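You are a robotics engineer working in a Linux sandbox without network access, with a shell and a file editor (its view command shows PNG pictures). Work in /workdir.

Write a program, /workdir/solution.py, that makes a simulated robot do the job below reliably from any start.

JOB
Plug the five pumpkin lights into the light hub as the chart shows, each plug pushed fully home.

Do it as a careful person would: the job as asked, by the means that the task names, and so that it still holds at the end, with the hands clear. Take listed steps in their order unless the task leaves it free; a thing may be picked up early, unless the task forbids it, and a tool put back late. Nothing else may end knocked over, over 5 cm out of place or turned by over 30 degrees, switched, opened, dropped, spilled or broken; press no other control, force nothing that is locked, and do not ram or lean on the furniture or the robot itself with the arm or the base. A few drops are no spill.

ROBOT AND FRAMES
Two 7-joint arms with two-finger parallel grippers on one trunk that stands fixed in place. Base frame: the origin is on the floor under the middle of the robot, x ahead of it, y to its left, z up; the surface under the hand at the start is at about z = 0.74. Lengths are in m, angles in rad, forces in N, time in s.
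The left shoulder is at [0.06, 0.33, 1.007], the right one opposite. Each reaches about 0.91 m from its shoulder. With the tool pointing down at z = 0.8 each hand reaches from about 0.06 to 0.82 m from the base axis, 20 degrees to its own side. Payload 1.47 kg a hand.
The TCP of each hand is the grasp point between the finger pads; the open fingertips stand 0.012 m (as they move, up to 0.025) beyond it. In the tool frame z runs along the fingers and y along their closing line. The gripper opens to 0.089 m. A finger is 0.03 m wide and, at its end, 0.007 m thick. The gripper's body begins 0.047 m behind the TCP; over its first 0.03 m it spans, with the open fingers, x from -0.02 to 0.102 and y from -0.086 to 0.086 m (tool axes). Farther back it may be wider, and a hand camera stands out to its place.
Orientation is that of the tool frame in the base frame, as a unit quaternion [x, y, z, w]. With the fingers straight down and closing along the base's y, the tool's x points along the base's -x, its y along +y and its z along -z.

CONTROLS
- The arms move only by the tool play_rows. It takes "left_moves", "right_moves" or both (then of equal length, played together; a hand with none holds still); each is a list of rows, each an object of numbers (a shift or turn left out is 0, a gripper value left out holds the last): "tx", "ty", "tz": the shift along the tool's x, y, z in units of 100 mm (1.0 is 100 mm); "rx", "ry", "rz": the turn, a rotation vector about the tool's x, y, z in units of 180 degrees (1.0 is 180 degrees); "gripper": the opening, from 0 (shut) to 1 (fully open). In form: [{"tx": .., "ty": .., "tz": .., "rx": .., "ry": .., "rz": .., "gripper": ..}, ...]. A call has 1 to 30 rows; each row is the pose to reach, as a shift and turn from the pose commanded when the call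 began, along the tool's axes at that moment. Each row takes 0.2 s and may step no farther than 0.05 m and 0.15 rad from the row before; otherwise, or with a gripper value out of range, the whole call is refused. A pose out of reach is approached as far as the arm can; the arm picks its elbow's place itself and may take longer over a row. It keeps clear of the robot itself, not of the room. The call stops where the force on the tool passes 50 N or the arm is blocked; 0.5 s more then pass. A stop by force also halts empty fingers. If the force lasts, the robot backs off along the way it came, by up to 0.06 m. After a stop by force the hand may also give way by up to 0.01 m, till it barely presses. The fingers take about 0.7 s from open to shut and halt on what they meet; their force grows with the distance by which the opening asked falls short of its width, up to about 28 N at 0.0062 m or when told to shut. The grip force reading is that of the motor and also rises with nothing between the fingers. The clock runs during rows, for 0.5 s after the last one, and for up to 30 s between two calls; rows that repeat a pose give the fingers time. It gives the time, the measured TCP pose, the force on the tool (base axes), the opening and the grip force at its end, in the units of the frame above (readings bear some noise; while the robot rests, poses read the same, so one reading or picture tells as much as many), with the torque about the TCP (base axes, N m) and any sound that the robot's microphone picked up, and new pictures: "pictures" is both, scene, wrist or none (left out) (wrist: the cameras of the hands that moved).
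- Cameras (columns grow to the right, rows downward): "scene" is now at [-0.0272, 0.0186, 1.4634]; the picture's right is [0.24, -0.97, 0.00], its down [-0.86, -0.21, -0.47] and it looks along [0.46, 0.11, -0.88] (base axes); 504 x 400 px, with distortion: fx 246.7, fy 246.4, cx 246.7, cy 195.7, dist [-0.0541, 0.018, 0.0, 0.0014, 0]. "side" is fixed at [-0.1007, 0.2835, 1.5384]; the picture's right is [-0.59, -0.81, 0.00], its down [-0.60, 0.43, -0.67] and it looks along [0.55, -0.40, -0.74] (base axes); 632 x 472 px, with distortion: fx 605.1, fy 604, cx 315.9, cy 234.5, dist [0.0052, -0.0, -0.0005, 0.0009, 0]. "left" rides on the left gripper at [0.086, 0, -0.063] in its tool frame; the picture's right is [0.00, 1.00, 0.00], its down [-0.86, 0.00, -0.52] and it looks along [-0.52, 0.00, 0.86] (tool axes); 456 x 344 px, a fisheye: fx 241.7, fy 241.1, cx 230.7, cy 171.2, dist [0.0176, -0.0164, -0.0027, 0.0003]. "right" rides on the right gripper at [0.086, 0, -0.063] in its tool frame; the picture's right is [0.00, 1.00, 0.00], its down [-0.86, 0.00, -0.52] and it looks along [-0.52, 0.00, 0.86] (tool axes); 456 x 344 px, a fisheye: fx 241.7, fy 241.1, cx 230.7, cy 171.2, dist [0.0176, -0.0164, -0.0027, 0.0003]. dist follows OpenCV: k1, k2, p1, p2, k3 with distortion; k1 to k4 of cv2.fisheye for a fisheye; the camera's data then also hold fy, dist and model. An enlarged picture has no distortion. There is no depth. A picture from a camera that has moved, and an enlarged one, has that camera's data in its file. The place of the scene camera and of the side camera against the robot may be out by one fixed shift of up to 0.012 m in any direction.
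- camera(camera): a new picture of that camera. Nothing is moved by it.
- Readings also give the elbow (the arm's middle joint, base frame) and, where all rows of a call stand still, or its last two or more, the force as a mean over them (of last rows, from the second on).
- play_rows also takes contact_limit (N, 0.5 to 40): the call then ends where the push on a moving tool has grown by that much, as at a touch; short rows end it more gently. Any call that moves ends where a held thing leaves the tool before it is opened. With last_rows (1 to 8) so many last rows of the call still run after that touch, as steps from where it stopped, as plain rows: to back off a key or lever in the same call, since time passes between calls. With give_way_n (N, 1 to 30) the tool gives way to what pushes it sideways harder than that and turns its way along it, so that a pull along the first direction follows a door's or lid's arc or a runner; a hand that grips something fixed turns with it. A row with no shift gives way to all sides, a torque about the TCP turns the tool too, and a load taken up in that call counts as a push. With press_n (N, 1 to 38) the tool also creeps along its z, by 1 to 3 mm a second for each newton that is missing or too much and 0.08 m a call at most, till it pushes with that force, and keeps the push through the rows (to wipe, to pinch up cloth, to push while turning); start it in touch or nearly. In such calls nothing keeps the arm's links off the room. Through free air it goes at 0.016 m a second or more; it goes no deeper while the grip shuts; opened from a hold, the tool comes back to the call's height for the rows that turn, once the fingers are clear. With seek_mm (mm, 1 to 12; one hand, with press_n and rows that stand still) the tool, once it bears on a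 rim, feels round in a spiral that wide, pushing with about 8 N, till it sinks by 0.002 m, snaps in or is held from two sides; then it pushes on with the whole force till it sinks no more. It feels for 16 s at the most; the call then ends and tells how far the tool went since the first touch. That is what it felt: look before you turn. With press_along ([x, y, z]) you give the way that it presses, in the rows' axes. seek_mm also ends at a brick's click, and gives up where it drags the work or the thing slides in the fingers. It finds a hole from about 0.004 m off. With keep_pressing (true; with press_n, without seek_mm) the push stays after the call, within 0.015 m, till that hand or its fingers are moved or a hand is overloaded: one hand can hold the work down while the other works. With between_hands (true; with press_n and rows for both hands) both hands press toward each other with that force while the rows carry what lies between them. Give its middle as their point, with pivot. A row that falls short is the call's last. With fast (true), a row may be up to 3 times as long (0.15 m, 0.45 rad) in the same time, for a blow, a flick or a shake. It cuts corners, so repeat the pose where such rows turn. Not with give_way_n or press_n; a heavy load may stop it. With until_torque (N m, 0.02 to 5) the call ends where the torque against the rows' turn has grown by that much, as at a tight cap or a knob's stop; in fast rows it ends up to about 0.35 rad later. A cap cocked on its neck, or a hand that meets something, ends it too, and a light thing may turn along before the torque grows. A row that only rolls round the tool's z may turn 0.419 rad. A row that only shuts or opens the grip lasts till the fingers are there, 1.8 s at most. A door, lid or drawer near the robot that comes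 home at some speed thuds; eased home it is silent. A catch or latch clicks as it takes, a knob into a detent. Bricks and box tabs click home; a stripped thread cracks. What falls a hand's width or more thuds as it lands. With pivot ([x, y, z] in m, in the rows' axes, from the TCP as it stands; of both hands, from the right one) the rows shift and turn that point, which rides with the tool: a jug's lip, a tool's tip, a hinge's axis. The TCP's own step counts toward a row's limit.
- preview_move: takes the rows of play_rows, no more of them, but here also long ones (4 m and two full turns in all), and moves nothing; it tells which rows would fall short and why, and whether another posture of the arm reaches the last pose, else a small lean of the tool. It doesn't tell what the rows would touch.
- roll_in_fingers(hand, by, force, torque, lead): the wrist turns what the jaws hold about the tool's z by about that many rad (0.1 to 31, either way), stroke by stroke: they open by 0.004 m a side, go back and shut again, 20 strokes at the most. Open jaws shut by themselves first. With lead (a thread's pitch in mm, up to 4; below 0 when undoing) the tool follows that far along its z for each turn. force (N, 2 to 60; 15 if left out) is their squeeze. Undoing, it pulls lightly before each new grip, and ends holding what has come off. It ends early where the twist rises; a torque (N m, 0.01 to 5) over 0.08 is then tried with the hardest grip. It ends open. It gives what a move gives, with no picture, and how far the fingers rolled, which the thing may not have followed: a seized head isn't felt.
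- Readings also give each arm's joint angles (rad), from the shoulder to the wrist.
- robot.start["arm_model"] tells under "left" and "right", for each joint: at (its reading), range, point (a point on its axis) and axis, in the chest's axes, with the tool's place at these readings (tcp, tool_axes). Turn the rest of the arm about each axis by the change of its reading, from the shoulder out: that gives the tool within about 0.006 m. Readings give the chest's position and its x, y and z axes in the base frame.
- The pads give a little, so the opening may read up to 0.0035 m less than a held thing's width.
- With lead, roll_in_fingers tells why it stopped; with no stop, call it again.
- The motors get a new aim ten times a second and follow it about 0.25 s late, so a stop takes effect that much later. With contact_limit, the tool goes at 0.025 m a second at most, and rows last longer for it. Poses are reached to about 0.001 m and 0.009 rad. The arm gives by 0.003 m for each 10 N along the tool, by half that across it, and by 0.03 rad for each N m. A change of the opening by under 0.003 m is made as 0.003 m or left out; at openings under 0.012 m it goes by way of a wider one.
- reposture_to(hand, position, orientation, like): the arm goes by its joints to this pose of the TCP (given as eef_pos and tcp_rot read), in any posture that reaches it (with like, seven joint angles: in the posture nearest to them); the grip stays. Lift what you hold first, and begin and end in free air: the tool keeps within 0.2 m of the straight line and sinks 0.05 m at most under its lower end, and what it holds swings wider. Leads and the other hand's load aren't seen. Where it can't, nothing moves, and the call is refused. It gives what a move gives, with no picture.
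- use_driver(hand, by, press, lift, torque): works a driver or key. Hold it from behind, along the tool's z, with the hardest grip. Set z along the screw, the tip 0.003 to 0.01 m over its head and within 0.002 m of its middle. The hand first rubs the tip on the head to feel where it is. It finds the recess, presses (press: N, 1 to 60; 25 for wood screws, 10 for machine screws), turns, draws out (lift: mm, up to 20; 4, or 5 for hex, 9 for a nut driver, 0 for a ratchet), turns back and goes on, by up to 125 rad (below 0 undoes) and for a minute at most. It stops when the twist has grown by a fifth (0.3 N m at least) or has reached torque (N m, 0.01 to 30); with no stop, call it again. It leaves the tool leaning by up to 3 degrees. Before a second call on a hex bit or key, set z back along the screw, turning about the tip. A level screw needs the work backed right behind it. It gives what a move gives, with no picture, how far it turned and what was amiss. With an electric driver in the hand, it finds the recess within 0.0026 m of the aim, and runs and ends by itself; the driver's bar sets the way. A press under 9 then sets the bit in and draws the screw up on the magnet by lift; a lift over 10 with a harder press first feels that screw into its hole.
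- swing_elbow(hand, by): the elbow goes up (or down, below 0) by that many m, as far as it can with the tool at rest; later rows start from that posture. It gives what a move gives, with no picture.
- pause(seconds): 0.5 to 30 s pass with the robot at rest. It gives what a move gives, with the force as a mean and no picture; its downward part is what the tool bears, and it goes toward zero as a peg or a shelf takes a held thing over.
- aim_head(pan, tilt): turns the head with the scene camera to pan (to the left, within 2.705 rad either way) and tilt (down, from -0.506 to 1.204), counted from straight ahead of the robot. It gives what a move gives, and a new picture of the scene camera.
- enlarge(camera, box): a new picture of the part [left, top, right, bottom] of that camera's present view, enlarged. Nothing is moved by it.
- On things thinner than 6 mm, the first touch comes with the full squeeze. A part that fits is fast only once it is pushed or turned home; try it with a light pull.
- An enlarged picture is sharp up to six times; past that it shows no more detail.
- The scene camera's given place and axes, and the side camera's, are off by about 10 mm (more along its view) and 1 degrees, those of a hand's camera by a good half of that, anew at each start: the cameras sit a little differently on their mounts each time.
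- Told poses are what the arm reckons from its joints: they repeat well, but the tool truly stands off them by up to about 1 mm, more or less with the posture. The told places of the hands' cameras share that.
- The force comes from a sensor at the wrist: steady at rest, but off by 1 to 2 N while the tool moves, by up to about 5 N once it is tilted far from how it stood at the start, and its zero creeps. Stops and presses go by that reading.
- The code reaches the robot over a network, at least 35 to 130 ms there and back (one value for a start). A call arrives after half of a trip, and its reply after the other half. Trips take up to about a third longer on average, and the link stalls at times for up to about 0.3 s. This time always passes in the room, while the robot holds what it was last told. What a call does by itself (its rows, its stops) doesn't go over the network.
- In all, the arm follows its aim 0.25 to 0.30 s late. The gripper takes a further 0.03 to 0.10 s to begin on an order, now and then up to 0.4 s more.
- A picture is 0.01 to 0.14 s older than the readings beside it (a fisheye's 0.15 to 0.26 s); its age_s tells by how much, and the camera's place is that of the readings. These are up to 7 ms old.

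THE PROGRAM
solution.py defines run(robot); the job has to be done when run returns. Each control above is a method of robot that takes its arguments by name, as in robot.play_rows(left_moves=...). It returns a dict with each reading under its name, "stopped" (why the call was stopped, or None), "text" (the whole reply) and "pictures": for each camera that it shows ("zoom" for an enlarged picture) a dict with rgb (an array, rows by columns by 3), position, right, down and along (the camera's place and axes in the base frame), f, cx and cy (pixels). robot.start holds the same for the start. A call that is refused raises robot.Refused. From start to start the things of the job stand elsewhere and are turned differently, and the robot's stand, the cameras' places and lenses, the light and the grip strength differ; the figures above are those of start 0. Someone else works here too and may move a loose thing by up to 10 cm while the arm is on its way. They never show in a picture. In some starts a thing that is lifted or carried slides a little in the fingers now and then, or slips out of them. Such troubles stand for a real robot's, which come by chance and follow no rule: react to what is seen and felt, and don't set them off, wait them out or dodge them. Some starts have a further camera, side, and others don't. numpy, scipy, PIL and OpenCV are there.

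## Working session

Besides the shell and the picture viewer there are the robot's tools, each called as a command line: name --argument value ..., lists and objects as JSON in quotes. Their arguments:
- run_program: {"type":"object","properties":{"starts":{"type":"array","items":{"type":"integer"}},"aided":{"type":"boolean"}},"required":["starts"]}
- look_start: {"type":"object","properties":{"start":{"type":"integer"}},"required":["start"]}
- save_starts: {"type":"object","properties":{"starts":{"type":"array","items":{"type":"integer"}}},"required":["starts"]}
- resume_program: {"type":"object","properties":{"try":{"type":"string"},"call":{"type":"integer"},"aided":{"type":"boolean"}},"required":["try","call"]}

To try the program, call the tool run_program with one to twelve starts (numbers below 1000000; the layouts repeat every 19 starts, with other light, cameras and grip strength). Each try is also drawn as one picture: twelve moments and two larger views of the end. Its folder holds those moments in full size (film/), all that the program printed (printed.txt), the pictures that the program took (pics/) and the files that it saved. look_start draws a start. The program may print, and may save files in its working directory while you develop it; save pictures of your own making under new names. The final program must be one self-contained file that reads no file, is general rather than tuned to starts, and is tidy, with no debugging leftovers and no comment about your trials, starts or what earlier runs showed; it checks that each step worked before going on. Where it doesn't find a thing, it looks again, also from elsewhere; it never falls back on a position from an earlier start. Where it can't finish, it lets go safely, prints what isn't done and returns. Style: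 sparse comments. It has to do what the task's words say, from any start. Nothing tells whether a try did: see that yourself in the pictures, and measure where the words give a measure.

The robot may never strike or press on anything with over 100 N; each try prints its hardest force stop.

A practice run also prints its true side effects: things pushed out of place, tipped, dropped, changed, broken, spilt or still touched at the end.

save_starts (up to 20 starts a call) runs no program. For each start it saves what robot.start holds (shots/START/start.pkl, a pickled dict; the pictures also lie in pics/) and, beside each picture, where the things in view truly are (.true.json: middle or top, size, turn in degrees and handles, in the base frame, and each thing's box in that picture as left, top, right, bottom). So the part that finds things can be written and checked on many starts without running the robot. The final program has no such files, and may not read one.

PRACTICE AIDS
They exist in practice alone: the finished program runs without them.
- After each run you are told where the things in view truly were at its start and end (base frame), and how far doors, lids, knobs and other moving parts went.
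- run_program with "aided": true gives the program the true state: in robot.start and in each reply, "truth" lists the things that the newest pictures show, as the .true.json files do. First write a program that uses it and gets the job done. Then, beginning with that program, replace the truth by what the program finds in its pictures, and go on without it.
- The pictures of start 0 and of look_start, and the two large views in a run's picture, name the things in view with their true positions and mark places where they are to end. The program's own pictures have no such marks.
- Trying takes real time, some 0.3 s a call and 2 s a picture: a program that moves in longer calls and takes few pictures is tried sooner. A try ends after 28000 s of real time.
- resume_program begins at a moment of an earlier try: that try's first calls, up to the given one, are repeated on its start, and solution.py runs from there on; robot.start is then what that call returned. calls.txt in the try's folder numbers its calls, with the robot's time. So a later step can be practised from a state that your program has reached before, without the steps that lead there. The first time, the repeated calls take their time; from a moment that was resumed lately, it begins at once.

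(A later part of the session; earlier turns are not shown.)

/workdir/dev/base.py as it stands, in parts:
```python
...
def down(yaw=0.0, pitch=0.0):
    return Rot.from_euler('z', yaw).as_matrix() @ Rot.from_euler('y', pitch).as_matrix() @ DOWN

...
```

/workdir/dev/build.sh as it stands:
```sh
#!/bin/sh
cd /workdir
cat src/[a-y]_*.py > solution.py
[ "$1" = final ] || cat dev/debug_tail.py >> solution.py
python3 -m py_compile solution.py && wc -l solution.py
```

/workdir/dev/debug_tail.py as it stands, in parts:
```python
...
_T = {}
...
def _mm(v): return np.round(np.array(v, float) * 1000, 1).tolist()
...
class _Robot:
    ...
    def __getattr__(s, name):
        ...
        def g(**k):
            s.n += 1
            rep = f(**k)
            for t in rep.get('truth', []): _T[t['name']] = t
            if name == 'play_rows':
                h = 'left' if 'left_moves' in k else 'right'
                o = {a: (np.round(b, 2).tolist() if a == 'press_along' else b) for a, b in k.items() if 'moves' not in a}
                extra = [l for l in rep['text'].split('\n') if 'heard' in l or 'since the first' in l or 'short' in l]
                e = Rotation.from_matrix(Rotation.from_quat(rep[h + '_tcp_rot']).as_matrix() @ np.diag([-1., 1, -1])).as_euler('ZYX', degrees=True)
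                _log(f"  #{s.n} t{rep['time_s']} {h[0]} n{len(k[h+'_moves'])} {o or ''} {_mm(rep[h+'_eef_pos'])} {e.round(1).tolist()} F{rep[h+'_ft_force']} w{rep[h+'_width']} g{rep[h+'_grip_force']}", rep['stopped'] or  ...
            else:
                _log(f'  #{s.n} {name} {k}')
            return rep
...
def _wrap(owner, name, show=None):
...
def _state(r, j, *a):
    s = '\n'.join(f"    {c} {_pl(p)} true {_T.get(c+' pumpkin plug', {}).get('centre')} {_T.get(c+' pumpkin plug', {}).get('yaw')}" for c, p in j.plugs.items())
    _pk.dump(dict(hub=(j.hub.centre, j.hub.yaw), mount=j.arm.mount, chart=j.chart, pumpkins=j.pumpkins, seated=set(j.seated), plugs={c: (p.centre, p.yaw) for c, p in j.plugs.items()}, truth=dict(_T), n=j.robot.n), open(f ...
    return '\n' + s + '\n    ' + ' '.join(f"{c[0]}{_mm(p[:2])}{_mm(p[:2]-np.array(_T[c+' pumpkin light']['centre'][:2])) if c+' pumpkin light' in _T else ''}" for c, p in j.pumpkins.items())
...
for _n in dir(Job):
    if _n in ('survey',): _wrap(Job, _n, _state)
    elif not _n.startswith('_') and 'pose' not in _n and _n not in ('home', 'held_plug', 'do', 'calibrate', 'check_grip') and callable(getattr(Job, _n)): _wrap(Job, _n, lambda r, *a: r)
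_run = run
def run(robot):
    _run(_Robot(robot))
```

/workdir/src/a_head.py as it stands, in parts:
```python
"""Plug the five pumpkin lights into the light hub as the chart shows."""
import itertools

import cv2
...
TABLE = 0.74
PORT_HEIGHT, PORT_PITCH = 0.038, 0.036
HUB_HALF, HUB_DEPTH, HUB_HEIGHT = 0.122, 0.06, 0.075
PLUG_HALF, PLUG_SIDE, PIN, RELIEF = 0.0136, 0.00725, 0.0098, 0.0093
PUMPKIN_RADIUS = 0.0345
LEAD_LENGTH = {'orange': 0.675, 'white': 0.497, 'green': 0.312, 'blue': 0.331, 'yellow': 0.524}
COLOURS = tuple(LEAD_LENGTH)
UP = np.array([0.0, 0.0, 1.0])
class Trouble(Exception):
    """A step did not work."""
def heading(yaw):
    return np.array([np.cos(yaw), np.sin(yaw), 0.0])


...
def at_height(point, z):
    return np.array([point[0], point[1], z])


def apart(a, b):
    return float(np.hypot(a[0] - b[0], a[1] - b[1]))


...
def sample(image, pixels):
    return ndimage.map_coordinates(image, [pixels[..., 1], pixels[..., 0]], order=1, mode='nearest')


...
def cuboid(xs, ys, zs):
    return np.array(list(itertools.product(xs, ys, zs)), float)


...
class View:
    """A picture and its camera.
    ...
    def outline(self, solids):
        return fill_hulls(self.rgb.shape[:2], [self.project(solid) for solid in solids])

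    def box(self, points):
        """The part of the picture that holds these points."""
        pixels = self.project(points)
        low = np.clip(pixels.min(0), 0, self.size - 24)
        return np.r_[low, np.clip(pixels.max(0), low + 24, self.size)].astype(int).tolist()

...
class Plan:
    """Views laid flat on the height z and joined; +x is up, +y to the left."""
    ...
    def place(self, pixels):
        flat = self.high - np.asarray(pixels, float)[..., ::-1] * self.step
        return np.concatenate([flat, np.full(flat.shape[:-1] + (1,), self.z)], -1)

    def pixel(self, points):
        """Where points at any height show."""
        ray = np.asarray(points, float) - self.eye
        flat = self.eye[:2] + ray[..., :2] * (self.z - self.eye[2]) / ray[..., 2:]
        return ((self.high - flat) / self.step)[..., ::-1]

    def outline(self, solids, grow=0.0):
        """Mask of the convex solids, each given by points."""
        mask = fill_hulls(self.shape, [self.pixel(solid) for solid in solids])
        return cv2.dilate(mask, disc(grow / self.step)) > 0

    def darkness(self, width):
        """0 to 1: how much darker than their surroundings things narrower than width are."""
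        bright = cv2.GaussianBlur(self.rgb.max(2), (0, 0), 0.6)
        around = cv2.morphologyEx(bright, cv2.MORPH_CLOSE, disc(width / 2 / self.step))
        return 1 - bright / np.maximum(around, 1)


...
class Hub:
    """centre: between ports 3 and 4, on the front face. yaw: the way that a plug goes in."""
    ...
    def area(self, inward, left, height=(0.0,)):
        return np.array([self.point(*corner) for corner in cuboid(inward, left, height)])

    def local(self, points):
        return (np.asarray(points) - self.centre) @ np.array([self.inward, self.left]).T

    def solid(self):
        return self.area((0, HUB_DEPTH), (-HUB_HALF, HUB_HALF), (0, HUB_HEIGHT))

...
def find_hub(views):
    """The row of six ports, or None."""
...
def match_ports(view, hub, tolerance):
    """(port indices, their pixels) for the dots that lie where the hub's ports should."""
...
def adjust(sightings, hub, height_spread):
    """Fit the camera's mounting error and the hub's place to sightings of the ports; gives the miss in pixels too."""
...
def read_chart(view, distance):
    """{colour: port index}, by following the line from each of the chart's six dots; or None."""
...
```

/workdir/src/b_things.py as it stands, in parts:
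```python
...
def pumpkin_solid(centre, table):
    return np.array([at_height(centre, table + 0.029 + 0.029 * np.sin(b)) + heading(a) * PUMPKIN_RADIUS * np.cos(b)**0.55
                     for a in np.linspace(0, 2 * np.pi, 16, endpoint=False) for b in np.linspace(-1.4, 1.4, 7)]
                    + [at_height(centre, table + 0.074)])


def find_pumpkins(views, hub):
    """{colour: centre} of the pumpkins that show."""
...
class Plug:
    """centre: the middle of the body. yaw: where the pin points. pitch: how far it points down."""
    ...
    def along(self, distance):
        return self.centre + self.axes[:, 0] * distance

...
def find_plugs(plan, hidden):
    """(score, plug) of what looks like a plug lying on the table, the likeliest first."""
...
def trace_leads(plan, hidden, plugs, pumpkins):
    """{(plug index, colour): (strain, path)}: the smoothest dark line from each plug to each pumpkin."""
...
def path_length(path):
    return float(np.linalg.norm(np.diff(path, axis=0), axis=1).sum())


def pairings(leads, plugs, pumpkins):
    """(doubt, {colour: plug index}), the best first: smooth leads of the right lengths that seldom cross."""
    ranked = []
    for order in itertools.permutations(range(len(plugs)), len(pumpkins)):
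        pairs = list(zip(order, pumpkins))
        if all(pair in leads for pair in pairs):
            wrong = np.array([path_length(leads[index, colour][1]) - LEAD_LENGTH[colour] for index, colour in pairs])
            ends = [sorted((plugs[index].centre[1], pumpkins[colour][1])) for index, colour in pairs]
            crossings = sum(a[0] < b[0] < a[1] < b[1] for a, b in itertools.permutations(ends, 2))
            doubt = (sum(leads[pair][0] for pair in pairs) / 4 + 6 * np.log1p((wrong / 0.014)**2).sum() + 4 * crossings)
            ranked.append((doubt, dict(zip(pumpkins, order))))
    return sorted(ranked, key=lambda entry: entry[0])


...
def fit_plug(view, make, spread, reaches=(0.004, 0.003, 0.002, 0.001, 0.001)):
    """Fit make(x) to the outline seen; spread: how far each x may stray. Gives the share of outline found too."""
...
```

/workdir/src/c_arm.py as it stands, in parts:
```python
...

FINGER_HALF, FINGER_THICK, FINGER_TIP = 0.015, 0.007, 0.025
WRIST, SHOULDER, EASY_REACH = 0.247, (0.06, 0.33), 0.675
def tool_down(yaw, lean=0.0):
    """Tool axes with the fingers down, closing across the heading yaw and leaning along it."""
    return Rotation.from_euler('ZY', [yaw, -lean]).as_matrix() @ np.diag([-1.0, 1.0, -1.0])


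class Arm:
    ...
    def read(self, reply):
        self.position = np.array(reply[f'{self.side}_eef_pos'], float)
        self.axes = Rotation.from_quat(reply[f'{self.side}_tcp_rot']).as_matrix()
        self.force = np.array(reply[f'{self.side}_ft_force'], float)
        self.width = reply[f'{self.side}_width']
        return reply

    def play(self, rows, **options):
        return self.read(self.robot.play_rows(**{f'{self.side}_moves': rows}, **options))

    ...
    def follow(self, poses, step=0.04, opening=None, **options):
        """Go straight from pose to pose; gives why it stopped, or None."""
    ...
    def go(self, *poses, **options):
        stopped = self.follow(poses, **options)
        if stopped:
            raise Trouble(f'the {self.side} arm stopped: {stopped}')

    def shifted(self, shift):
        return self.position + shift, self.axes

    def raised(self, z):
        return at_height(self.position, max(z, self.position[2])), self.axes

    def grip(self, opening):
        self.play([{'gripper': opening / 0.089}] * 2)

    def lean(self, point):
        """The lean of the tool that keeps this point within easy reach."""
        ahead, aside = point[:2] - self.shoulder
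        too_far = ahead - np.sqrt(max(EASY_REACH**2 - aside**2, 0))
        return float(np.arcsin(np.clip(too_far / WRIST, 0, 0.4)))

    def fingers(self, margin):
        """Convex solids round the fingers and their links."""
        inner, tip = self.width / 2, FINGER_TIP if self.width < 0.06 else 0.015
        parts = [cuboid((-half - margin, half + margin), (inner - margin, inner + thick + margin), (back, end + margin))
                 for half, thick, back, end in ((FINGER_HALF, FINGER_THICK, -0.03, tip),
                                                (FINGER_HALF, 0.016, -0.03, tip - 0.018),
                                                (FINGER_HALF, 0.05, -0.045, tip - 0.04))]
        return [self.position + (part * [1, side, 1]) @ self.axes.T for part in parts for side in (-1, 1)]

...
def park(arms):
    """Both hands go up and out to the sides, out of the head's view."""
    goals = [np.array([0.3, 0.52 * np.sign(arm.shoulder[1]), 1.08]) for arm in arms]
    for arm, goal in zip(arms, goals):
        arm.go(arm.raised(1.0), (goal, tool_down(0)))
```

View /workdir/dev/v.png

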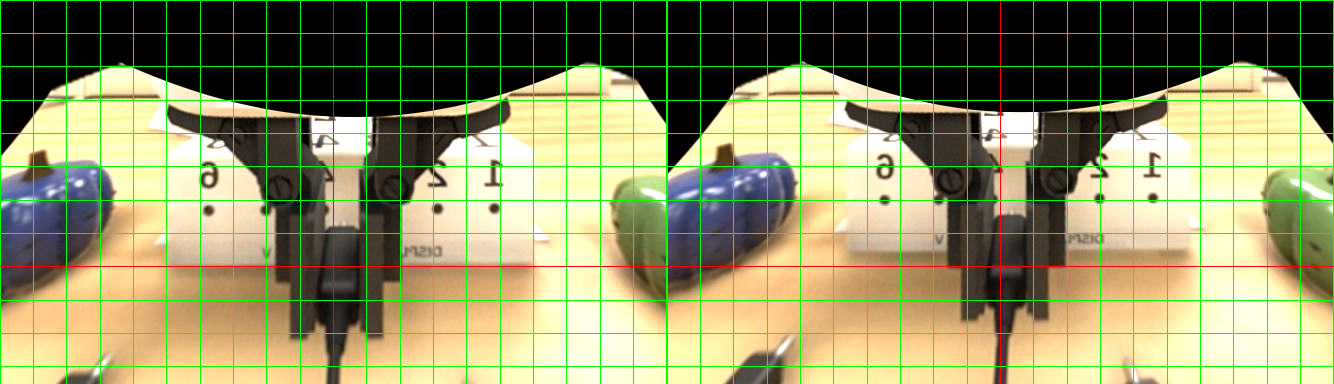

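```bash
cd /workdir; python3 - <<'E'
p='src/c_arm.py'; s=open(p).read()
s=s.replace('''        self.width = reply[f'{self.side}_width']
''','''        self.width = reply[f'{self.side}_width']
        self.joints = reply[f'{self.side}_joint angles']
''')
s=s.replace('''        self.force = np.array(reply[f'{self.side}_ft_force'], float)
''','')
s=s.replace('''    def lean(self, point):''','''    def straighten(self):
        """Bring the elbow back over the line from shoulder to hand, should it have wandered."""
        if abs(self.joints[2]) > 0.45:
            ahead, aside = self.position[:2] - self.shoulder
            bearing = float(np.arctan2(aside, ahead) * -np.sign(self.shoulder[1]))
            self.read(self.robot.reposture_to(
                hand=self.side, position=self.position.tolist(),
                orientation=Rotation.from_matrix(self.axes).as_quat().tolist(),
                like=[bearing, self.joints[1], 0.0, self.joints[3], 0.0, self.joints[5], bearing - np.pi]))

    def lean(self, point):''')
s=s.replace('''((FINGER_HALF, FINGER_THICK, -0.03, tip),
                                                (FINGER_HALF, 0.016, -0.03, tip - 0.018),
                                                (FINGER_HALF, 0.05, -0.045, tip - 0.04))]''','''((FINGER_HALF, FINGER_THICK, -0.03, tip),
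                                                (FINGER_HALF, 0.013, -0.03, tip - 0.017),
                                                (FINGER_HALF, 0.045, -0.045, tip - 0.04))]''')
s=s.replace("FINGER_HALF, FINGER_THICK, FINGER_TIP = 0.015,","FINGER_HALF, FINGER_THICK, FINGER_TIP = 0.013,")
open(p,'w').write(s)
E
cat > src/d_plan.py <<'E'


# ---------------------------------------------------------------- where leads will lie

NOSE = 0.005          # a held plug's body stands out this far in front of the fingers
GRIP_AT = PLUG_HALF - NOSE - FINGER_HALF


def grip_line(plug):
    """Points on the plug's axis, over the length that the fingers take."""
    return np.array([plug.along(GRIP_AT + step)[:2] for step in np.linspace(-1, 1, 5) * FINGER_HALF])


def nearest(points, others):
    return float(np.linalg.norm(np.reshape(points, (-1, 1, 2)) - others, axis=-1).min())


def future_lead(hub, port, plug, pumpkin, length):
    """How a lead will hang once its plug is in: a U from the port to the pumpkin, drawn round as it is pulled."""
    start, end = hub.local(hub.ports[port]) - [0.037, 0], hub.local(pumpkin) - [PUMPKIN_RADIUS, 0]
    side, span = np.sign(end[1] - start[1]), abs(end[1] - start[1])
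    pulled = (hub.local(plug.centre)[1] - start[1]) * side
    bend = min(np.clip(0.05 + 1.3 * pulled, 0.05, 0.13), span / 2)
    turn = np.linspace(0, np.pi / 2, 25)[:, None]
    for depth in np.arange(min(start[0], end[0]) - 0.02, -0.35, -0.005):
        first, last = (point + [depth - point[0], 0] * np.sin(turn) + [0, way * bend] * (1 - np.cos(turn))
                       for point, way in ((start, side), (end, -side)))
        path = np.vstack([np.linspace(start + [0.037, 0], start, 6), first, np.linspace(first[-1], last[-1], 40), last[::-1]])
        if path_length(path[5:]) > length:
            break
    return hub.centre[:2] + path @ np.array([hub.inward, hub.left])[:, :2]


def relaid_lead(plug, spot):
    """How a lead will lie behind its plug, once that has been moved to the spot."""
    behind = np.linspace(0.02, 0.17, 20)
    share = np.clip((behind - 0.03) / 0.12, 0, 1)[:, None]
    share = share**2 * (3 - 2 * share)
    old, new = (np.array([each.along(-step)[:2] for step in behind]) for each in (plug, spot))
    return new + share * (old - new)


def threat(lead, plug):
    """0 to 1: how likely that lead is to be in the way of a grip on this plug."""
    return float(np.clip((0.031 - nearest(lead, grip_line(plug))) / 0.013, 0, 1))


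class Clutter:
    """What lies or hangs over the table, as seen in a survey."""

    def __init__(self, plan, hidden):
        self.plan = plan
        self.taken = hidden | ~plan.seen | (plan.darkness(0.05) > 0.48)

    def room(self, points):
        return sample(ndimage.distance_transform_edt(~self.taken) * self.plan.step, self.plan.pixel(points))

    def without(self, plug):
        """The same, as a picture, with this plug and the start of its lead taken out."""
        body, tail = plug.solids()
        lead = plug.centre + cuboid((-0.075, -0.02), (-0.003, 0.003), (-0.005, 0.0)) @ plug.axes.T
        return (self.taken & ~self.plan.outline([body, tail, lead], 0.0025)).astype(np.float32)

    def at_grip(self, picture, plug, offset=0.0):
        """The share taken of the patch where the fingers come down."""
        patch = cuboid(GRIP_AT + offset + np.linspace(-0.017, 0.017, 18), np.linspace(-0.019, 0.019, 20), [0])
        return float(sample(picture, self.plan.pixel(plug.centre + patch @ plug.axes.T)).mean())
E
cat > src/e_job.py <<'E'


# ---------------------------------------------------------------- the job

TIP_GAP = 0.0045      # fingertips over the table in a grip: a lead fits under them
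OPEN = 0.022
CARRY = 0.065
CLEAR = 0.125         # the TCP's height over the table at which it passes over everything
HOME = 0.002          # a plug that stands out less than this is home


class Job:
    def __init__(self, robot):
        self.robot = robot
        self.arms = [Arm(robot, 'left'), Arm(robot, 'right')]
        self.arm = self.hub = self.chart = self.clutter = self.held = None
        self.pumpkins, self.plugs, self.missing = {}, {}, set()
        self.gaps = {}
        self.relaid = dict.fromkeys(COLOURS, 0)

    def loose(self):
        return [colour for colour in COLOURS if colour not in self.gaps]

    def undone(self):
        return [colour for colour in COLOURS if self.gaps.get(colour, 1) > HOME]

    # ------------------------------------------------------------ looking

    def find_hub_and_chart(self):
        for pan, tilt in ((0.0, 0.92), (0.2, 0.85), (-0.2, 1.0)):
            whole = View(self.robot.aim_head(pan=pan, tilt=tilt)['pictures']['scene'])

            def look(points):
                return View(self.robot.enlarge(camera='scene', box=whole.box(points))['pictures']['zoom'])

            views = []
            for y in (-0.13, 0.13, -0.39, 0.39):
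                if self.hub is None:
                    views.append(look(cuboid((0.42, 0.82), (y - 0.15, y + 0.15), [TABLE + PORT_HEIGHT])))
                    self.hub = find_hub(views)
            for half in (0.34, 0.45) if self.hub else ():
                view = look(self.hub.area((0.1, 0.36), (-half, half), (0.0, 0.26)))
                self.chart = read_chart(view, np.linalg.norm(self.hub.point(0.2, 0, 0.1) - view.origin))
                if self.chart:
                    return
        raise Trouble('the chart could not be read' if self.hub else 'the hub was not found')

    def calibrate(self):
        """Place the hub and the hand's camera exactly, from several views of the ports."""
        arm, sightings = self.arm, []
        stands = ((-0.09, 0, 0.23, 0, 0.15), (-0.07, 0, 0.125, 0, 0.2), (-0.1, -0.07, 0.13, 0.45, 0.3),
                  (-0.13, 0, 0.115, 0, 0.5), (-0.1, 0.07, 0.13, -0.45, 0.3), (-0.17, 0, 0.2, 0, 0.45))
        for inward, left, height, yaw, lean in stands:
            arm.follow([(self.hub.point(inward, left, height), tool_down(self.hub.yaw + yaw, lean))], opening=0.089)
            pad = 0.012 if sightings else 0.04
            view = arm.look(self.hub.area((-pad, pad), (-0.09 - pad, 0, 0.09 + pad), [PORT_HEIGHT]))
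            seen = self.hub if sightings else find_hub([view])
            if seen is None:
                continue
            ports, pixels = match_ports(view, seen, 0.014)
            if len(ports) >= 3:
                sightings.append((view.picture, ports, pixels))
                arm.mount, self.hub, miss = adjust(sightings, seen, 0.004)
        if len(sightings) < 4 or miss > 1.5:
            raise Trouble('the ports were not seen well enough')
        return sightings

    def touch_table(self):
        """The table's height as the fingertips find it, at the barest spot near the ports."""
        hub, arm = self.hub, self.arm
        spots = hub.area(np.arange(-0.14, -0.035, 0.01), np.arange(-0.12, 0.121, 0.01), [PLUG_SIDE])
        spot = spots[np.argmax(np.minimum(self.clutter.room(spots), 0.035)
                               - 0.03 * np.linalg.norm(hub.local(spots) + [0.05, 0], axis=1))]
        lean = arm.lean(spot)
        arm.go(self.tip_pose(spot, hub.yaw, lean, 0.1), self.tip_pose(spot, hub.yaw, lean, 0.012), opening=0.015)
        if not arm.follow([self.tip_pose(spot, hub.yaw, lean, -0.008)], step=0.001, contact_limit=3):
            raise Trouble('the fingers did not meet the table')
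        return (arm.position + arm.axes @ [0, 0, FINGER_TIP])[2] - FINGER_HALF * abs(arm.axes[2, 0])

    def survey(self):
        """Look over the table from above, and again from elsewhere while something does not show."""
        hub, arm = self.hub, self.arm
        for inward, left in ((-0.19, 0.0), (-0.13, 0.09), (-0.13, -0.09)):
            arm.go(arm.raised(hub.table + CLEAR), (hub.point(inward, left, 0.385), tool_down(hub.yaw)), opening=0.089)
            arm.straighten()
            views = [arm.look(hub.area((-0.2, 0.03), (-0.17, 0.17)))]
            views += [arm.look(hub.area((-0.24, 0.15), (0.12 * side, 0.36 * side))) for side in (-1, 1)]
            self.pumpkins.update(find_pumpkins(views, hub))
            if len(self.pumpkins) == len(COLOURS):
                self.find_loose_plugs(views)
                if not self.missing:
                    return
        if not self.plugs:
            raise Trouble('the pumpkins and their plugs were not all found')

    def find_loose_plugs(self, views):
        hub, loose = self.hub, self.loose()
        low, high = hub.centre - [0.38, 0.56, 0], hub.centre + [0.12, 0.56, 0]
        plan = Plan(views, hub.table + PLUG_SIDE, low, high)
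        solids = [pumpkin_solid(centre, hub.table) for centre in self.pumpkins.values()]
        placed = [solid for colour, gap in self.gaps.items() for solid in self.home(colour, gap).solids()]
        hidden = plan.outline(solids + placed + [hub.solid()], 0.002) | (hub.local(plan.points)[..., 0] > 0.09)
        self.clutter = Clutter(plan, hidden)
        found = [plug for _, plug in find_plugs(plan, hidden)]

        self.missing = set(loose)
        for colour in self.missing & set(self.plugs):
            for plug in found:
                if apart(plug.centre, self.plugs[colour].centre) < 0.01:
                    self.plugs[colour] = plug
                    self.missing.remove(colour)
                    found.remove(plug)
                    break
        if not 0 < len(self.missing) <= len(found):
            return
        found = found[:len(self.missing)]
        if len(found) == 1:
            self.plugs[self.missing.pop()] = found[0]
            return
        plan = Plan(views, hub.table + 0.003, low, high)
        pumpkins = {colour: self.pumpkins[colour] for colour in loose if colour in self.missing}
        leads = trace_leads(plan, plan.outline(solids + [plug.solids()[0] for plug in found], 0.001), found, pumpkins)
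        ranked = pairings(leads, found, pumpkins, self.plugs)
        if ranked:
            self.plugs.update({colour: found[index] for colour, index in ranked[0][1].items()})
            self.missing.clear()

    def inspect_ports(self):
        """Measure how far each plug in the hub stands out; one that is not there counts as loose again."""
        hub, arm = self.hub, self.arm
        arm.go(arm.raised(hub.table + CLEAR), (hub.point(-0.04, 0.018, 0.15), tool_down(hub.yaw, 0.1)), opening=0.089)
        view = arm.look(hub.area((-0.045, 0.0), (-0.07, 0.018, 0.105), [PORT_HEIGHT]))
        for colour in list(self.gaps):
            fits = [fit_plug(view, lambda x: Plug(self.home(colour, gap + x[0]).centre + x[1] * hub.left, hub.yaw),
                             (0.004, 0.001)) for gap in (0.0, 0.006)]
            plug, share = max(fits, key=lambda fit: fit[1])
            self.gaps[colour] = float((self.home(colour).centre - plug.centre) @ hub.inward)
            if share < 0.45 or self.gaps[colour] > PIN:
                del self.gaps[colour]

    # ------------------------------------------------------------ poses

    def home(self, colour, gap=0.0):
        """That colour's plug in its port, or this gap short of it."""
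        return Plug(self.hub.ports[self.chart[colour]] - self.hub.inward * (PLUG_HALF + gap), self.hub.yaw)

    def tip_pose(self, point, yaw, lean, height):
        """The pose with the fingertips over this point, their lowest corner this high over the table."""
        axes = tool_down(yaw, lean)
        tips = at_height(point, self.hub.table + height + FINGER_HALF * abs(np.sin(lean)))
        return tips - FINGER_TIP * axes[:, 2], axes

    def holding_pose(self, plug):
        """The pose that puts the held plug there."""
        centre, lean = self.held
        axes = tool_down(plug.yaw, lean)
        return plug.centre - axes @ centre, axes

    def held_plug(self):
        centre, lean = self.held
        angles = Rotation.from_matrix(self.arm.axes @ tool_down(0, lean).T).as_euler('ZYX')
        return Plug(self.arm.position + self.arm.axes @ centre, *angles)

    # ------------------------------------------------------------ handling

    def pick(self, colour, offset=0.0):
        """Grip that plug where it lies, this far along from the usual place."""
        arm, seen = self.arm, self.plugs[colour]
        lean = max(arm.lean(seen.centre), arm.lean(self.home(colour).centre))

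        def over(plug, height):
            return self.tip_pose(plug.along(GRIP_AT + offset), plug.yaw, lean, height)

        arm.go(over(seen, 0.12), over(seen, 0.08), opening=OPEN)
        view = arm.look(seen.centre + cuboid((-0.035, 0.035), (-0.035, 0.035), [0]))
        plug, share = fit_plug(view, lambda x: Plug(seen.centre + x[:3], seen.yaw + x[3], x[4]),
                               (0.005, 0.005, 0.0004, 0.15, 0.01))
        if share < 0.4:
            raise Trouble(f'the {colour} plug is not where it lay')
        self.plugs[colour] = plug
        arm.follow([over(plug, TIP_GAP)], step=0.005, contact_limit=5)
        if arm.position[2] > over(plug, TIP_GAP + 0.004)[0][2]:
            raise Trouble(f'something is in the way of the {colour} plug')
        arm.grip(0)
        centre = (plug.centre - arm.position) @ arm.axes
        if not (0.0125 < arm.width < 0.017 or offset and arm.width > 0.003):
            raise Trouble(f'the fingers did not close on the {colour} plug')
        self.held = (centre * [1, 0, 1], float(np.arcsin(arm.axes[:, 2] @ heading(plug.yaw))))

    def check_grip(self):
        """See how the plug sits in the fingers now, and go by that."""
        arm, before = self.arm, self.held_plug()
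        view = arm.look(before.centre + cuboid((-0.035, 0.03), (-0.015, 0.015), (-0.008, 0.012)), margin=0.0012)
        fits = []
        for slide, drop, dip in itertools.product((0, -0.005, 0.005), (0, 0.004), (0, -0.2, 0.2)):
            start = before.along(slide) - drop * UP
            fits.append(fit_plug(view, lambda x: Plug(start + arm.axes @ x[:3], before.yaw, before.pitch + dip + x[3],
                                                      before.roll), (0.003, 0.001, 0.002, 0.06)))
            if fits[-1][1] > 0.9:
                break
        plug, share = max(fits, key=lambda fit: fit[1])
        centre, lean = (plug.centre - arm.position) @ arm.axes, self.held[1] + plug.pitch - before.pitch
        if share < 0.5 or arm.width < 0.0125:
            raise Trouble('the plug is not in the fingers as it should be')
        self.held = (centre * [1, 0, 1], lean)
        if centre[0] > GRIP_AT + NOSE - 0.0015 or not -0.1 < lean < 0.45:
            raise Trouble('the plug has slid too far in the fingers')

    def carry(self, goal, height):
        """Take the held plug up to that height, across, and down to the goal."""
        way = []
        for plug in (self.held_plug(), goal):
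            back = min(0.0, -0.045 - self.hub.local(plug.centre)[0]) * self.hub.inward
            way.append(Plug(at_height(plug.centre + back, self.hub.table + height), plug.yaw))
        self.arm.go(*map(self.holding_pose, way + [goal]), step=0.015)

    def let_go(self):
        arm = self.arm
        self.held = None
        arm.grip(min(arm.width + 0.0055, 0.089))
        arm.follow([arm.shifted(0.03 * UP)], step=0.01)

    def relay(self, colour, spot, offset):
        """Shift a plug to the spot, low over the table, so that a lead above it stays behind."""
        self.relaid[colour] += 1
        self.pick(colour, offset)
        self.carry(Plug(spot.centre + 0.001 * UP, spot.yaw), PLUG_SIDE + 0.006)
        self.plugs[colour] = spot
        self.let_go()

    def push(self, goal, force):
        """Push the held plug straight on, a little past the goal, till it bears with this force."""
        beyond = Plug(goal.along(0.01), goal.yaw)
        self.arm.follow([self.holding_pose(beyond)], step=0.0007, contact_limit=force)

    def plug_in(self, colour):
        arm, goal = self.arm, self.home(colour)
        self.pick(colour)
        self.carry(self.home(colour, PIN + 0.008), CARRY)
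        self.check_grip()
        arm.go(self.holding_pose(self.home(colour, PIN + 0.004)), step=0.005)
        arm.follow([self.holding_pose(self.home(colour, 0.005))], step=0.001, contact_limit=3)
        if self.hub.local(self.held_plug().along(PLUG_HALF))[0] < 0.0025 - PIN:
            arm.play([{}] * 15, press_n=10, press_along=(self.hub.inward @ arm.axes).tolist(), seek_mm=4)
            front = self.held_plug().along(PLUG_HALF)
            if self.hub.local(front)[0] < 0.0025 - PIN:
                raise Trouble(f'the {colour} plug did not find its port')
            goal = Plug(front - (self.hub.local(front)[0] + PLUG_HALF) * self.hub.inward, goal.yaw)
        self.push(goal, 30)
        self.gaps[colour] = 1.0
        self.let_go()
        self.inspect_ports()

    def push_home(self, colour):
        """Grip a plug that is part way in by its tail, so that the fingers bear on its back, and push hard."""
        arm, plug = self.arm, self.home(colour, self.gaps[colour])
        lean, tail = arm.lean(plug.centre), plug.along(-PLUG_HALF - FINGER_HALF - 0.003)
        arm.go(self.tip_pose(tail, plug.yaw, lean, 0.1), opening=0.016)
        arm.go(self.tip_pose(tail, plug.yaw, lean, PORT_HEIGHT - 0.007), step=0.005, contact_limit=6)
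        arm.grip(0)
        arm.follow([arm.shifted(0.02 * self.hub.inward)], step=0.0008, contact_limit=40)
        self.let_go()
        self.inspect_ports()

    def shift_pumpkin(self, colour, spot):
        hub, arm, start = self.hub, self.arm, self.pumpkins[colour]
        axes = tool_down(hub.yaw, arm.lean(start))
        arm.go((at_height(start, hub.table + CLEAR), axes), opening=0.089)
        arm.go((at_height(start, hub.table + 0.04), axes), step=0.005, contact_limit=4)
        arm.grip(2 * PUMPKIN_RADIUS - 0.005)
        arm.go(arm.shifted(at_height(spot - start, 0.001)), step=0.005, contact_limit=8)
        arm.grip(0.089)
        arm.go(arm.raised(hub.table + CLEAR), step=0.02)

    def recover(self, colour):
        """After a step that went wrong: lay down what is held, and get clear."""
        if self.held and self.arm.width > 0.003:
            try:
                self.arm.go(self.arm.shifted(-0.008 * self.hub.inward), step=0.004)
                spot = self.plugs[colour]
                self.carry(Plug(spot.centre + 0.012 * UP, spot.yaw), CARRY)
                self.arm.follow([self.arm.shifted(-0.012 * UP)], step=0.003, contact_limit=3)
            except Trouble as trouble:
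                print(trouble)
        self.let_go()

    # ------------------------------------------------------------ choosing

    def pumpkin_in_the_way(self):
        """(colour, the nearest place where it would not be) of a pumpkin that blocks a port or a plug, or None."""
        hub = self.hub
        lines = [np.vstack([grip_line(self.home(colour, gap)) for gap in (0, PIN + 0.008)]) for colour in self.loose()]
        lines += [grip_line(self.plugs[colour]) for colour in self.loose() if colour not in self.missing]
        lines = np.vstack(lines)
        for colour, centre in self.pumpkins.items():
            if nearest(centre[:2], lines) < PUMPKIN_RADIUS + 0.015:
                others = [other[:2] for other in self.pumpkins.values() if other is not centre]
                for distance in np.arange(0.004, 0.13, 0.002):
                    for spot in (centre + distance * heading(way) for way in np.radians(np.arange(0, 360, 10))):
                        inward, left = hub.local(spot)
                        if (nearest(spot[:2], lines) > PUMPKIN_RADIUS + 0.019 and nearest(spot[:2], others) > 0.078
                                and np.hypot(min(inward, 0), max(abs(left) - HUB_HALF, 0)) > PUMPKIN_RADIUS + 0.008):
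                            return colour, spot
        return None

    def best_spot(self, colour, leads):
        """(cost, spot): where near by this plug would be clear of the other leads, now and later."""
        hub, plug = self.hub, self.plugs[colour]
        picture = self.clutter.without(plug)
        others = [self.plugs[other] for other in leads if other != colour]
        pumpkins = np.array([centre[:2] for centre in self.pumpkins.values()])
        inward, left = hub.local(plug.centre)
        best = (np.inf, None)
        for centre in hub.area(np.arange(-0.17, -0.04, 0.01), left + np.arange(-0.09, 0.091, 0.006), [PLUG_SIDE]):
            spot = Plug(centre, hub.yaw)
            way = np.linspace(plug.centre, centre, 8)[2:, :2]
            if (nearest(grip_line(spot), pumpkins) < PUMPKIN_RADIUS + 0.027
                    or nearest(way, pumpkins) < PUMPKIN_RADIUS + 0.023
                    or any(nearest(way, grip_line(other)) < 0.03 for other in others)
                    or apart(centre, self.pumpkins[colour]) > LEAD_LENGTH[colour] - 0.07):
                continue
            cost = (sum(threat(lead, spot) for other, lead in leads.items() if other != colour)
                    + sum(threat(relaid_lead(plug, spot), other) for other in others)
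                    + 10 * self.clutter.at_grip(picture, spot) + 5 * apart(centre, plug.centre))
            if cost < best[0]:
                best = (cost, spot)
        return best

    def next_step(self):
        """(colour, step): a plug that is free and whose lead will cover no other goes in; else one is shifted."""
        for colour in set(self.undone()) - set(self.loose()):
            return colour, lambda: self.push_home(colour)
        blocking = self.pumpkin_in_the_way()
        if blocking:
            return blocking[0], lambda: self.shift_pumpkin(*blocking)
        plugs = {colour: self.plugs[colour] for colour in self.loose() if colour not in self.missing}
        if not plugs:
            raise Trouble('no plug was found for: ' + ', '.join(self.missing))
        leads = {colour: future_lead(self.hub, self.chart[colour], plug, self.pumpkins[colour], LEAD_LENGTH[colour])
                 for colour, plug in plugs.items()}
        harm = {colour: {other: threat(leads[colour], plugs[other]) for other in plugs if other != colour}
                for colour in plugs}
        cover, offsets = {}, {}
        for colour, plug in plugs.items():
            picture = self.clutter.without(plug)
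            shares = {offset: self.clutter.at_grip(picture, plug, offset) for offset in (0.0, 0.012, -0.012, -0.022)}
            cover[colour] = min(shares[0.0] / 0.03, 1.0)
            offsets[colour] = min(shares, key=lambda offset: shares[offset] + 1.5 * abs(offset))
        cost = {colour: sum(harm[colour].values()) + cover[colour] for colour in plugs}
        first = min(cost, key=cost.get)
        best, step = cost[first], (first, lambda: self.plug_in(first))
        for colour in plugs if best > 0.25 else ():
            price, spot = self.best_spot(colour, leads)
            after = min(cost[other] - harm[other].get(colour, cover[colour]) for other in plugs)
            if self.relaid[colour] < 2 and spot and after + 0.5 * price < best:
                best = after + 0.5 * price
                step = (colour, functools.partial(self.relay, colour, spot, offsets[colour]))
        return step

    def do(self):
        park(self.arms)
        self.find_hub_and_chart()
        ports = self.hub.ports[list(self.chart.values())]
        self.arm = min(self.arms, key=lambda arm: max(apart(arm.shoulder, port) for port in ports))
        sightings = self.calibrate()
        self.survey()
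        felt = Hub(at_height(self.hub.centre, self.touch_table() + PORT_HEIGHT), self.hub.yaw)
        self.arm.mount, self.hub, _ = adjust(sightings, felt, 0.00005)
        self.arm.go(self.arm.raised(self.hub.table + CLEAR))
        for _ in range(30):
            colour, step = self.next_step()
            try:
                step()
            except (Trouble, self.robot.Refused) as trouble:
                print(trouble)
                self.recover(colour)
            if not self.undone():
                return
            self.survey()

    def finish(self):
        if self.arm:
            if self.held:
                self.let_go()
            park([self.arm])


def run(robot):
    job = Job(robot)
    try:
        job.do()
    except (Trouble, robot.Refused) as trouble:
        print(trouble)
    job.finish()
    print('Not plugged in: ' + ', '.join(job.undone()) if job.undone() else 'All five plugs are home.')
E
git init -q . 2>/dev/null; rm -f src/d_job.py
python3 - <<'E'
p='/workdir/src/a_head.py'; s=open(p).read()
s=s.replace("import itertools\n","import functools\nimport itertools\n")
open(p,'w').write(s)
p='/workdir/src/b_things.py'; s=open(p).read()
s=s.replace('''def pairings(leads, plugs, pumpkins):
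    """(doubt, {colour: plug index}), the best first: smooth leads of the right lengths that seldom cross."""''','''def pairings(leads, plugs, pumpkins, before):
    """(doubt, {colour: plug index}), the best first.

    Likely are smooth leads of the right lengths that seldom cross, and plugs near where they lay before.
    """''')
s=s.replace('''            doubt = (sum(leads[pair][0] for pair in pairs) / 4 + 6 * np.log1p((wrong / 0.014)**2).sum() + 4 * crossings)
''','''            moved = np.array([apart(plugs[index].centre, before[colour].centre)
                              for index, colour in pairs if colour in before])
            doubt = (sum(leads[pair][0] for pair in pairs) / 4 + 6 * np.log1p((wrong / 0.014)**2).sum()
                     + 4 * crossings + 12 * np.log1p((moved / 0.02)**2).sum())
''')
open(p,'w').write(s)
p='/workdir/dev/debug_tail.py'; s=open(p).read()
s=s.replace("g{rep[h+'_grip_force']}\"","g{rep[h+'_grip_force']} j{np.round(rep[h+'_joint angles'],1)[[0,1,2,6]].tolist()}\"")
s=s.replace("rep['stopped'] or '', *extra","(rep['stopped'] or '')[:90].replace('the force on the tool changed by as much as was asked','TOUCH').replace('stopped in ','').split(';')[0], *[x[:150] for x in extra]")
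s=s.replace("seated=set(j.seated)","gaps=dict(j.gaps), missing=set(j.missing)")
s=s.replace("for c, p in j.plugs.items())\n","for c, p in j.plugs.items() if c not in j.gaps)\n")
s=s.replace("if _n in ('survey',): _wrap(Job, _n, _state)","if _n in ('survey',): _wrap(Job, _n, _state)\n    elif _n == 'inspect_ports': _wrap(Job, _n, lambda r, j: {c: (round(g*1000,1), _T.get(c+' pumpkin plug', {}).get('centre')) for c, g in j.gaps.items()})\n    elif _n == 'best_spot': _wrap(Job, _n, lambda r, j, *a: (round(r[0],2), r[1] and _mm(j.hub.local(r[1].centre))))\n    elif _n == 'check_grip': _wrap(Job, _n, lambda r, j: (_mm(j.held[0]), round(np.degrees(j.held[1]),1)))\n    elif _n == 'pick': _wrap(Job, _n, lambda r, j, *a: (_mm(j.held[0]), round(np.degrees(j.held[1]),1)))")
s=s.replace("('home', 'held_plug', 'do', 'calibrate', 'check_grip')","('home', 'held_plug', 'do', 'calibrate', 'loose', 'undone', 'next_step', 'carry', 'let_go', 'find_loose_plugs')")
open(p,'w').write(s)
E
rm -rf .git; cat > dev/log.sh <<'E'
#!/bin/sh
# dev/log.sh RUN [level]   level 0: steps only; 1: with moves
f=$(ls -d /workdir/runs/$1*/log.txt | head -1)
if [ "${2:-0}" = 0 ]; then grep -v "^  #\|^>adjust\|^>fit\|^>find\|^>pair\|^>best\|None$\|^<adjust\|^<fit\|^>survey\|^>check\|^>inspect\|^>pumpkin_in" $f | cut -c1-230
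else grep -v "pause\|enlarge\|^>adjust\|^>fit\|^>find\|^>pair\|^>best\|None$" $f | cut -c1-250; fi
E
chmod +x dev/log.sh; dev/build.sh
```

```text
1185 solution.py
```

run_program --starts '[5]' --aided true

```text
start 5: the program ran to its end; ended at 493 s after 350 calls; force stops 0; side effects: none; picture: runs/011_start5/film.png
truly, at the start (base frame, m): orange pumpkin lead middle [0.449, 0.185, 0.742]; orange pumpkin plug middle [0.57, -0.018, 0.747], turned -88.0 degrees; white pumpkin lead middle [0.479, 0.178, 0.742]; white pumpkin plug middle [0.553, 0.033, 0.747], turned -97.0 degrees; green pumpkin lead middle [0.507, 0.134, 0.743]; green pumpkin plug middle [0.565, 0.069, 0.747], turned -92.0 degrees; blue pumpkin lead middle [0.49, -0.186, 0.743]; blue pumpkin plug middle [0.554, -0.123, 0.747], turned -89.0 degrees; yellow pumpkin lead middle [0.467, -0.199, 0.742]; yellow pumpkin plug middle [0.573, -0.067, 0.747], turned -93.0 degrees; blue pumpkin light middle [0.63, -0.226, 0.776], turned -89.0 degrees; green pumpkin light middle [0.642, 0.174, 0.776], turned -92.0 degrees; white pumpkin light middle [0.654, 0.266, 0.776], turned -97.0 degrees; yellow pumpkin light middle [0.635, -0.315, 0.776], turned -93.0 degrees; orange pumpkin light middle [0.634, 0.363, 0.776], turned -88.0 degrees
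truly, at the end (base frame, m): orange pumpkin lead middle [0.449, 0.185, 0.742]; orange pumpkin plug middle [0.57, -0.018, 0.747], turned -88.0 degrees; white pumpkin lead middle [0.5, 0.172, 0.749]; white pumpkin plug middle [0.601, 0.034, 0.778], turned -90.0 degrees; green pumpkin lead middle [0.507, 0.134, 0.743]; green pumpkin plug middle [0.565, 0.069, 0.747], turned -92.0 degrees; blue pumpkin lead middle [0.49, -0.186, 0.743]; blue pumpkin plug middle [0.554, -0.123, 0.747], turned -89.0 degrees; yellow pumpkin lead middle [0.467, -0.199, 0.742]; yellow pumpkin plug middle [0.573, -0.067, 0.747], turned -93.0 degrees
the right arm stopped: the pose is out of reach
the right arm stopped: the pose is out of reach
the right arm stopped: the pose is out of reach
the right arm stopped: the pose is out of reach
the right arm stopped: the pose is out of reach
the right arm stopped: the pose is out of reach
the right arm stopped: the pose is out of reach
the right arm stopped: the pose is out of reach
the right arm stopped: the pose is out of reach
the right arm stopped: the pose is out of reach
the right arm stopped: the pose is out of reach
the right arm stopped: the pose is out of reach
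the right arm stopped: the pose is out of reach
the right arm stopped: the pose is out of reach
the right arm stopped: the pose is out of reach
the right arm stopped: the pose is out of reach
the right arm stopped: the pose is out of reach
the right arm stopped: the pose is out of reach
the right arm stopped: the pose is out of reach
the right arm stopped: the pose is out of reach
the right arm stopped: the pose is out of reach
the right arm stopped: the pose is out of reach
the right arm stopped: the pose is out of reach
the right arm stopped: the pose is out of reach
the right arm stopped: the pose is out of reach
the right arm stopped: the pose is out of reach
the right arm stopped: the pose is out of reach
the right arm stopped: the pose is out of reach
the right arm stopped: the pose is out of reach
the right arm stopped: the pose is out of reach
Not plugged in: orange, white, green, blue, yellow
```

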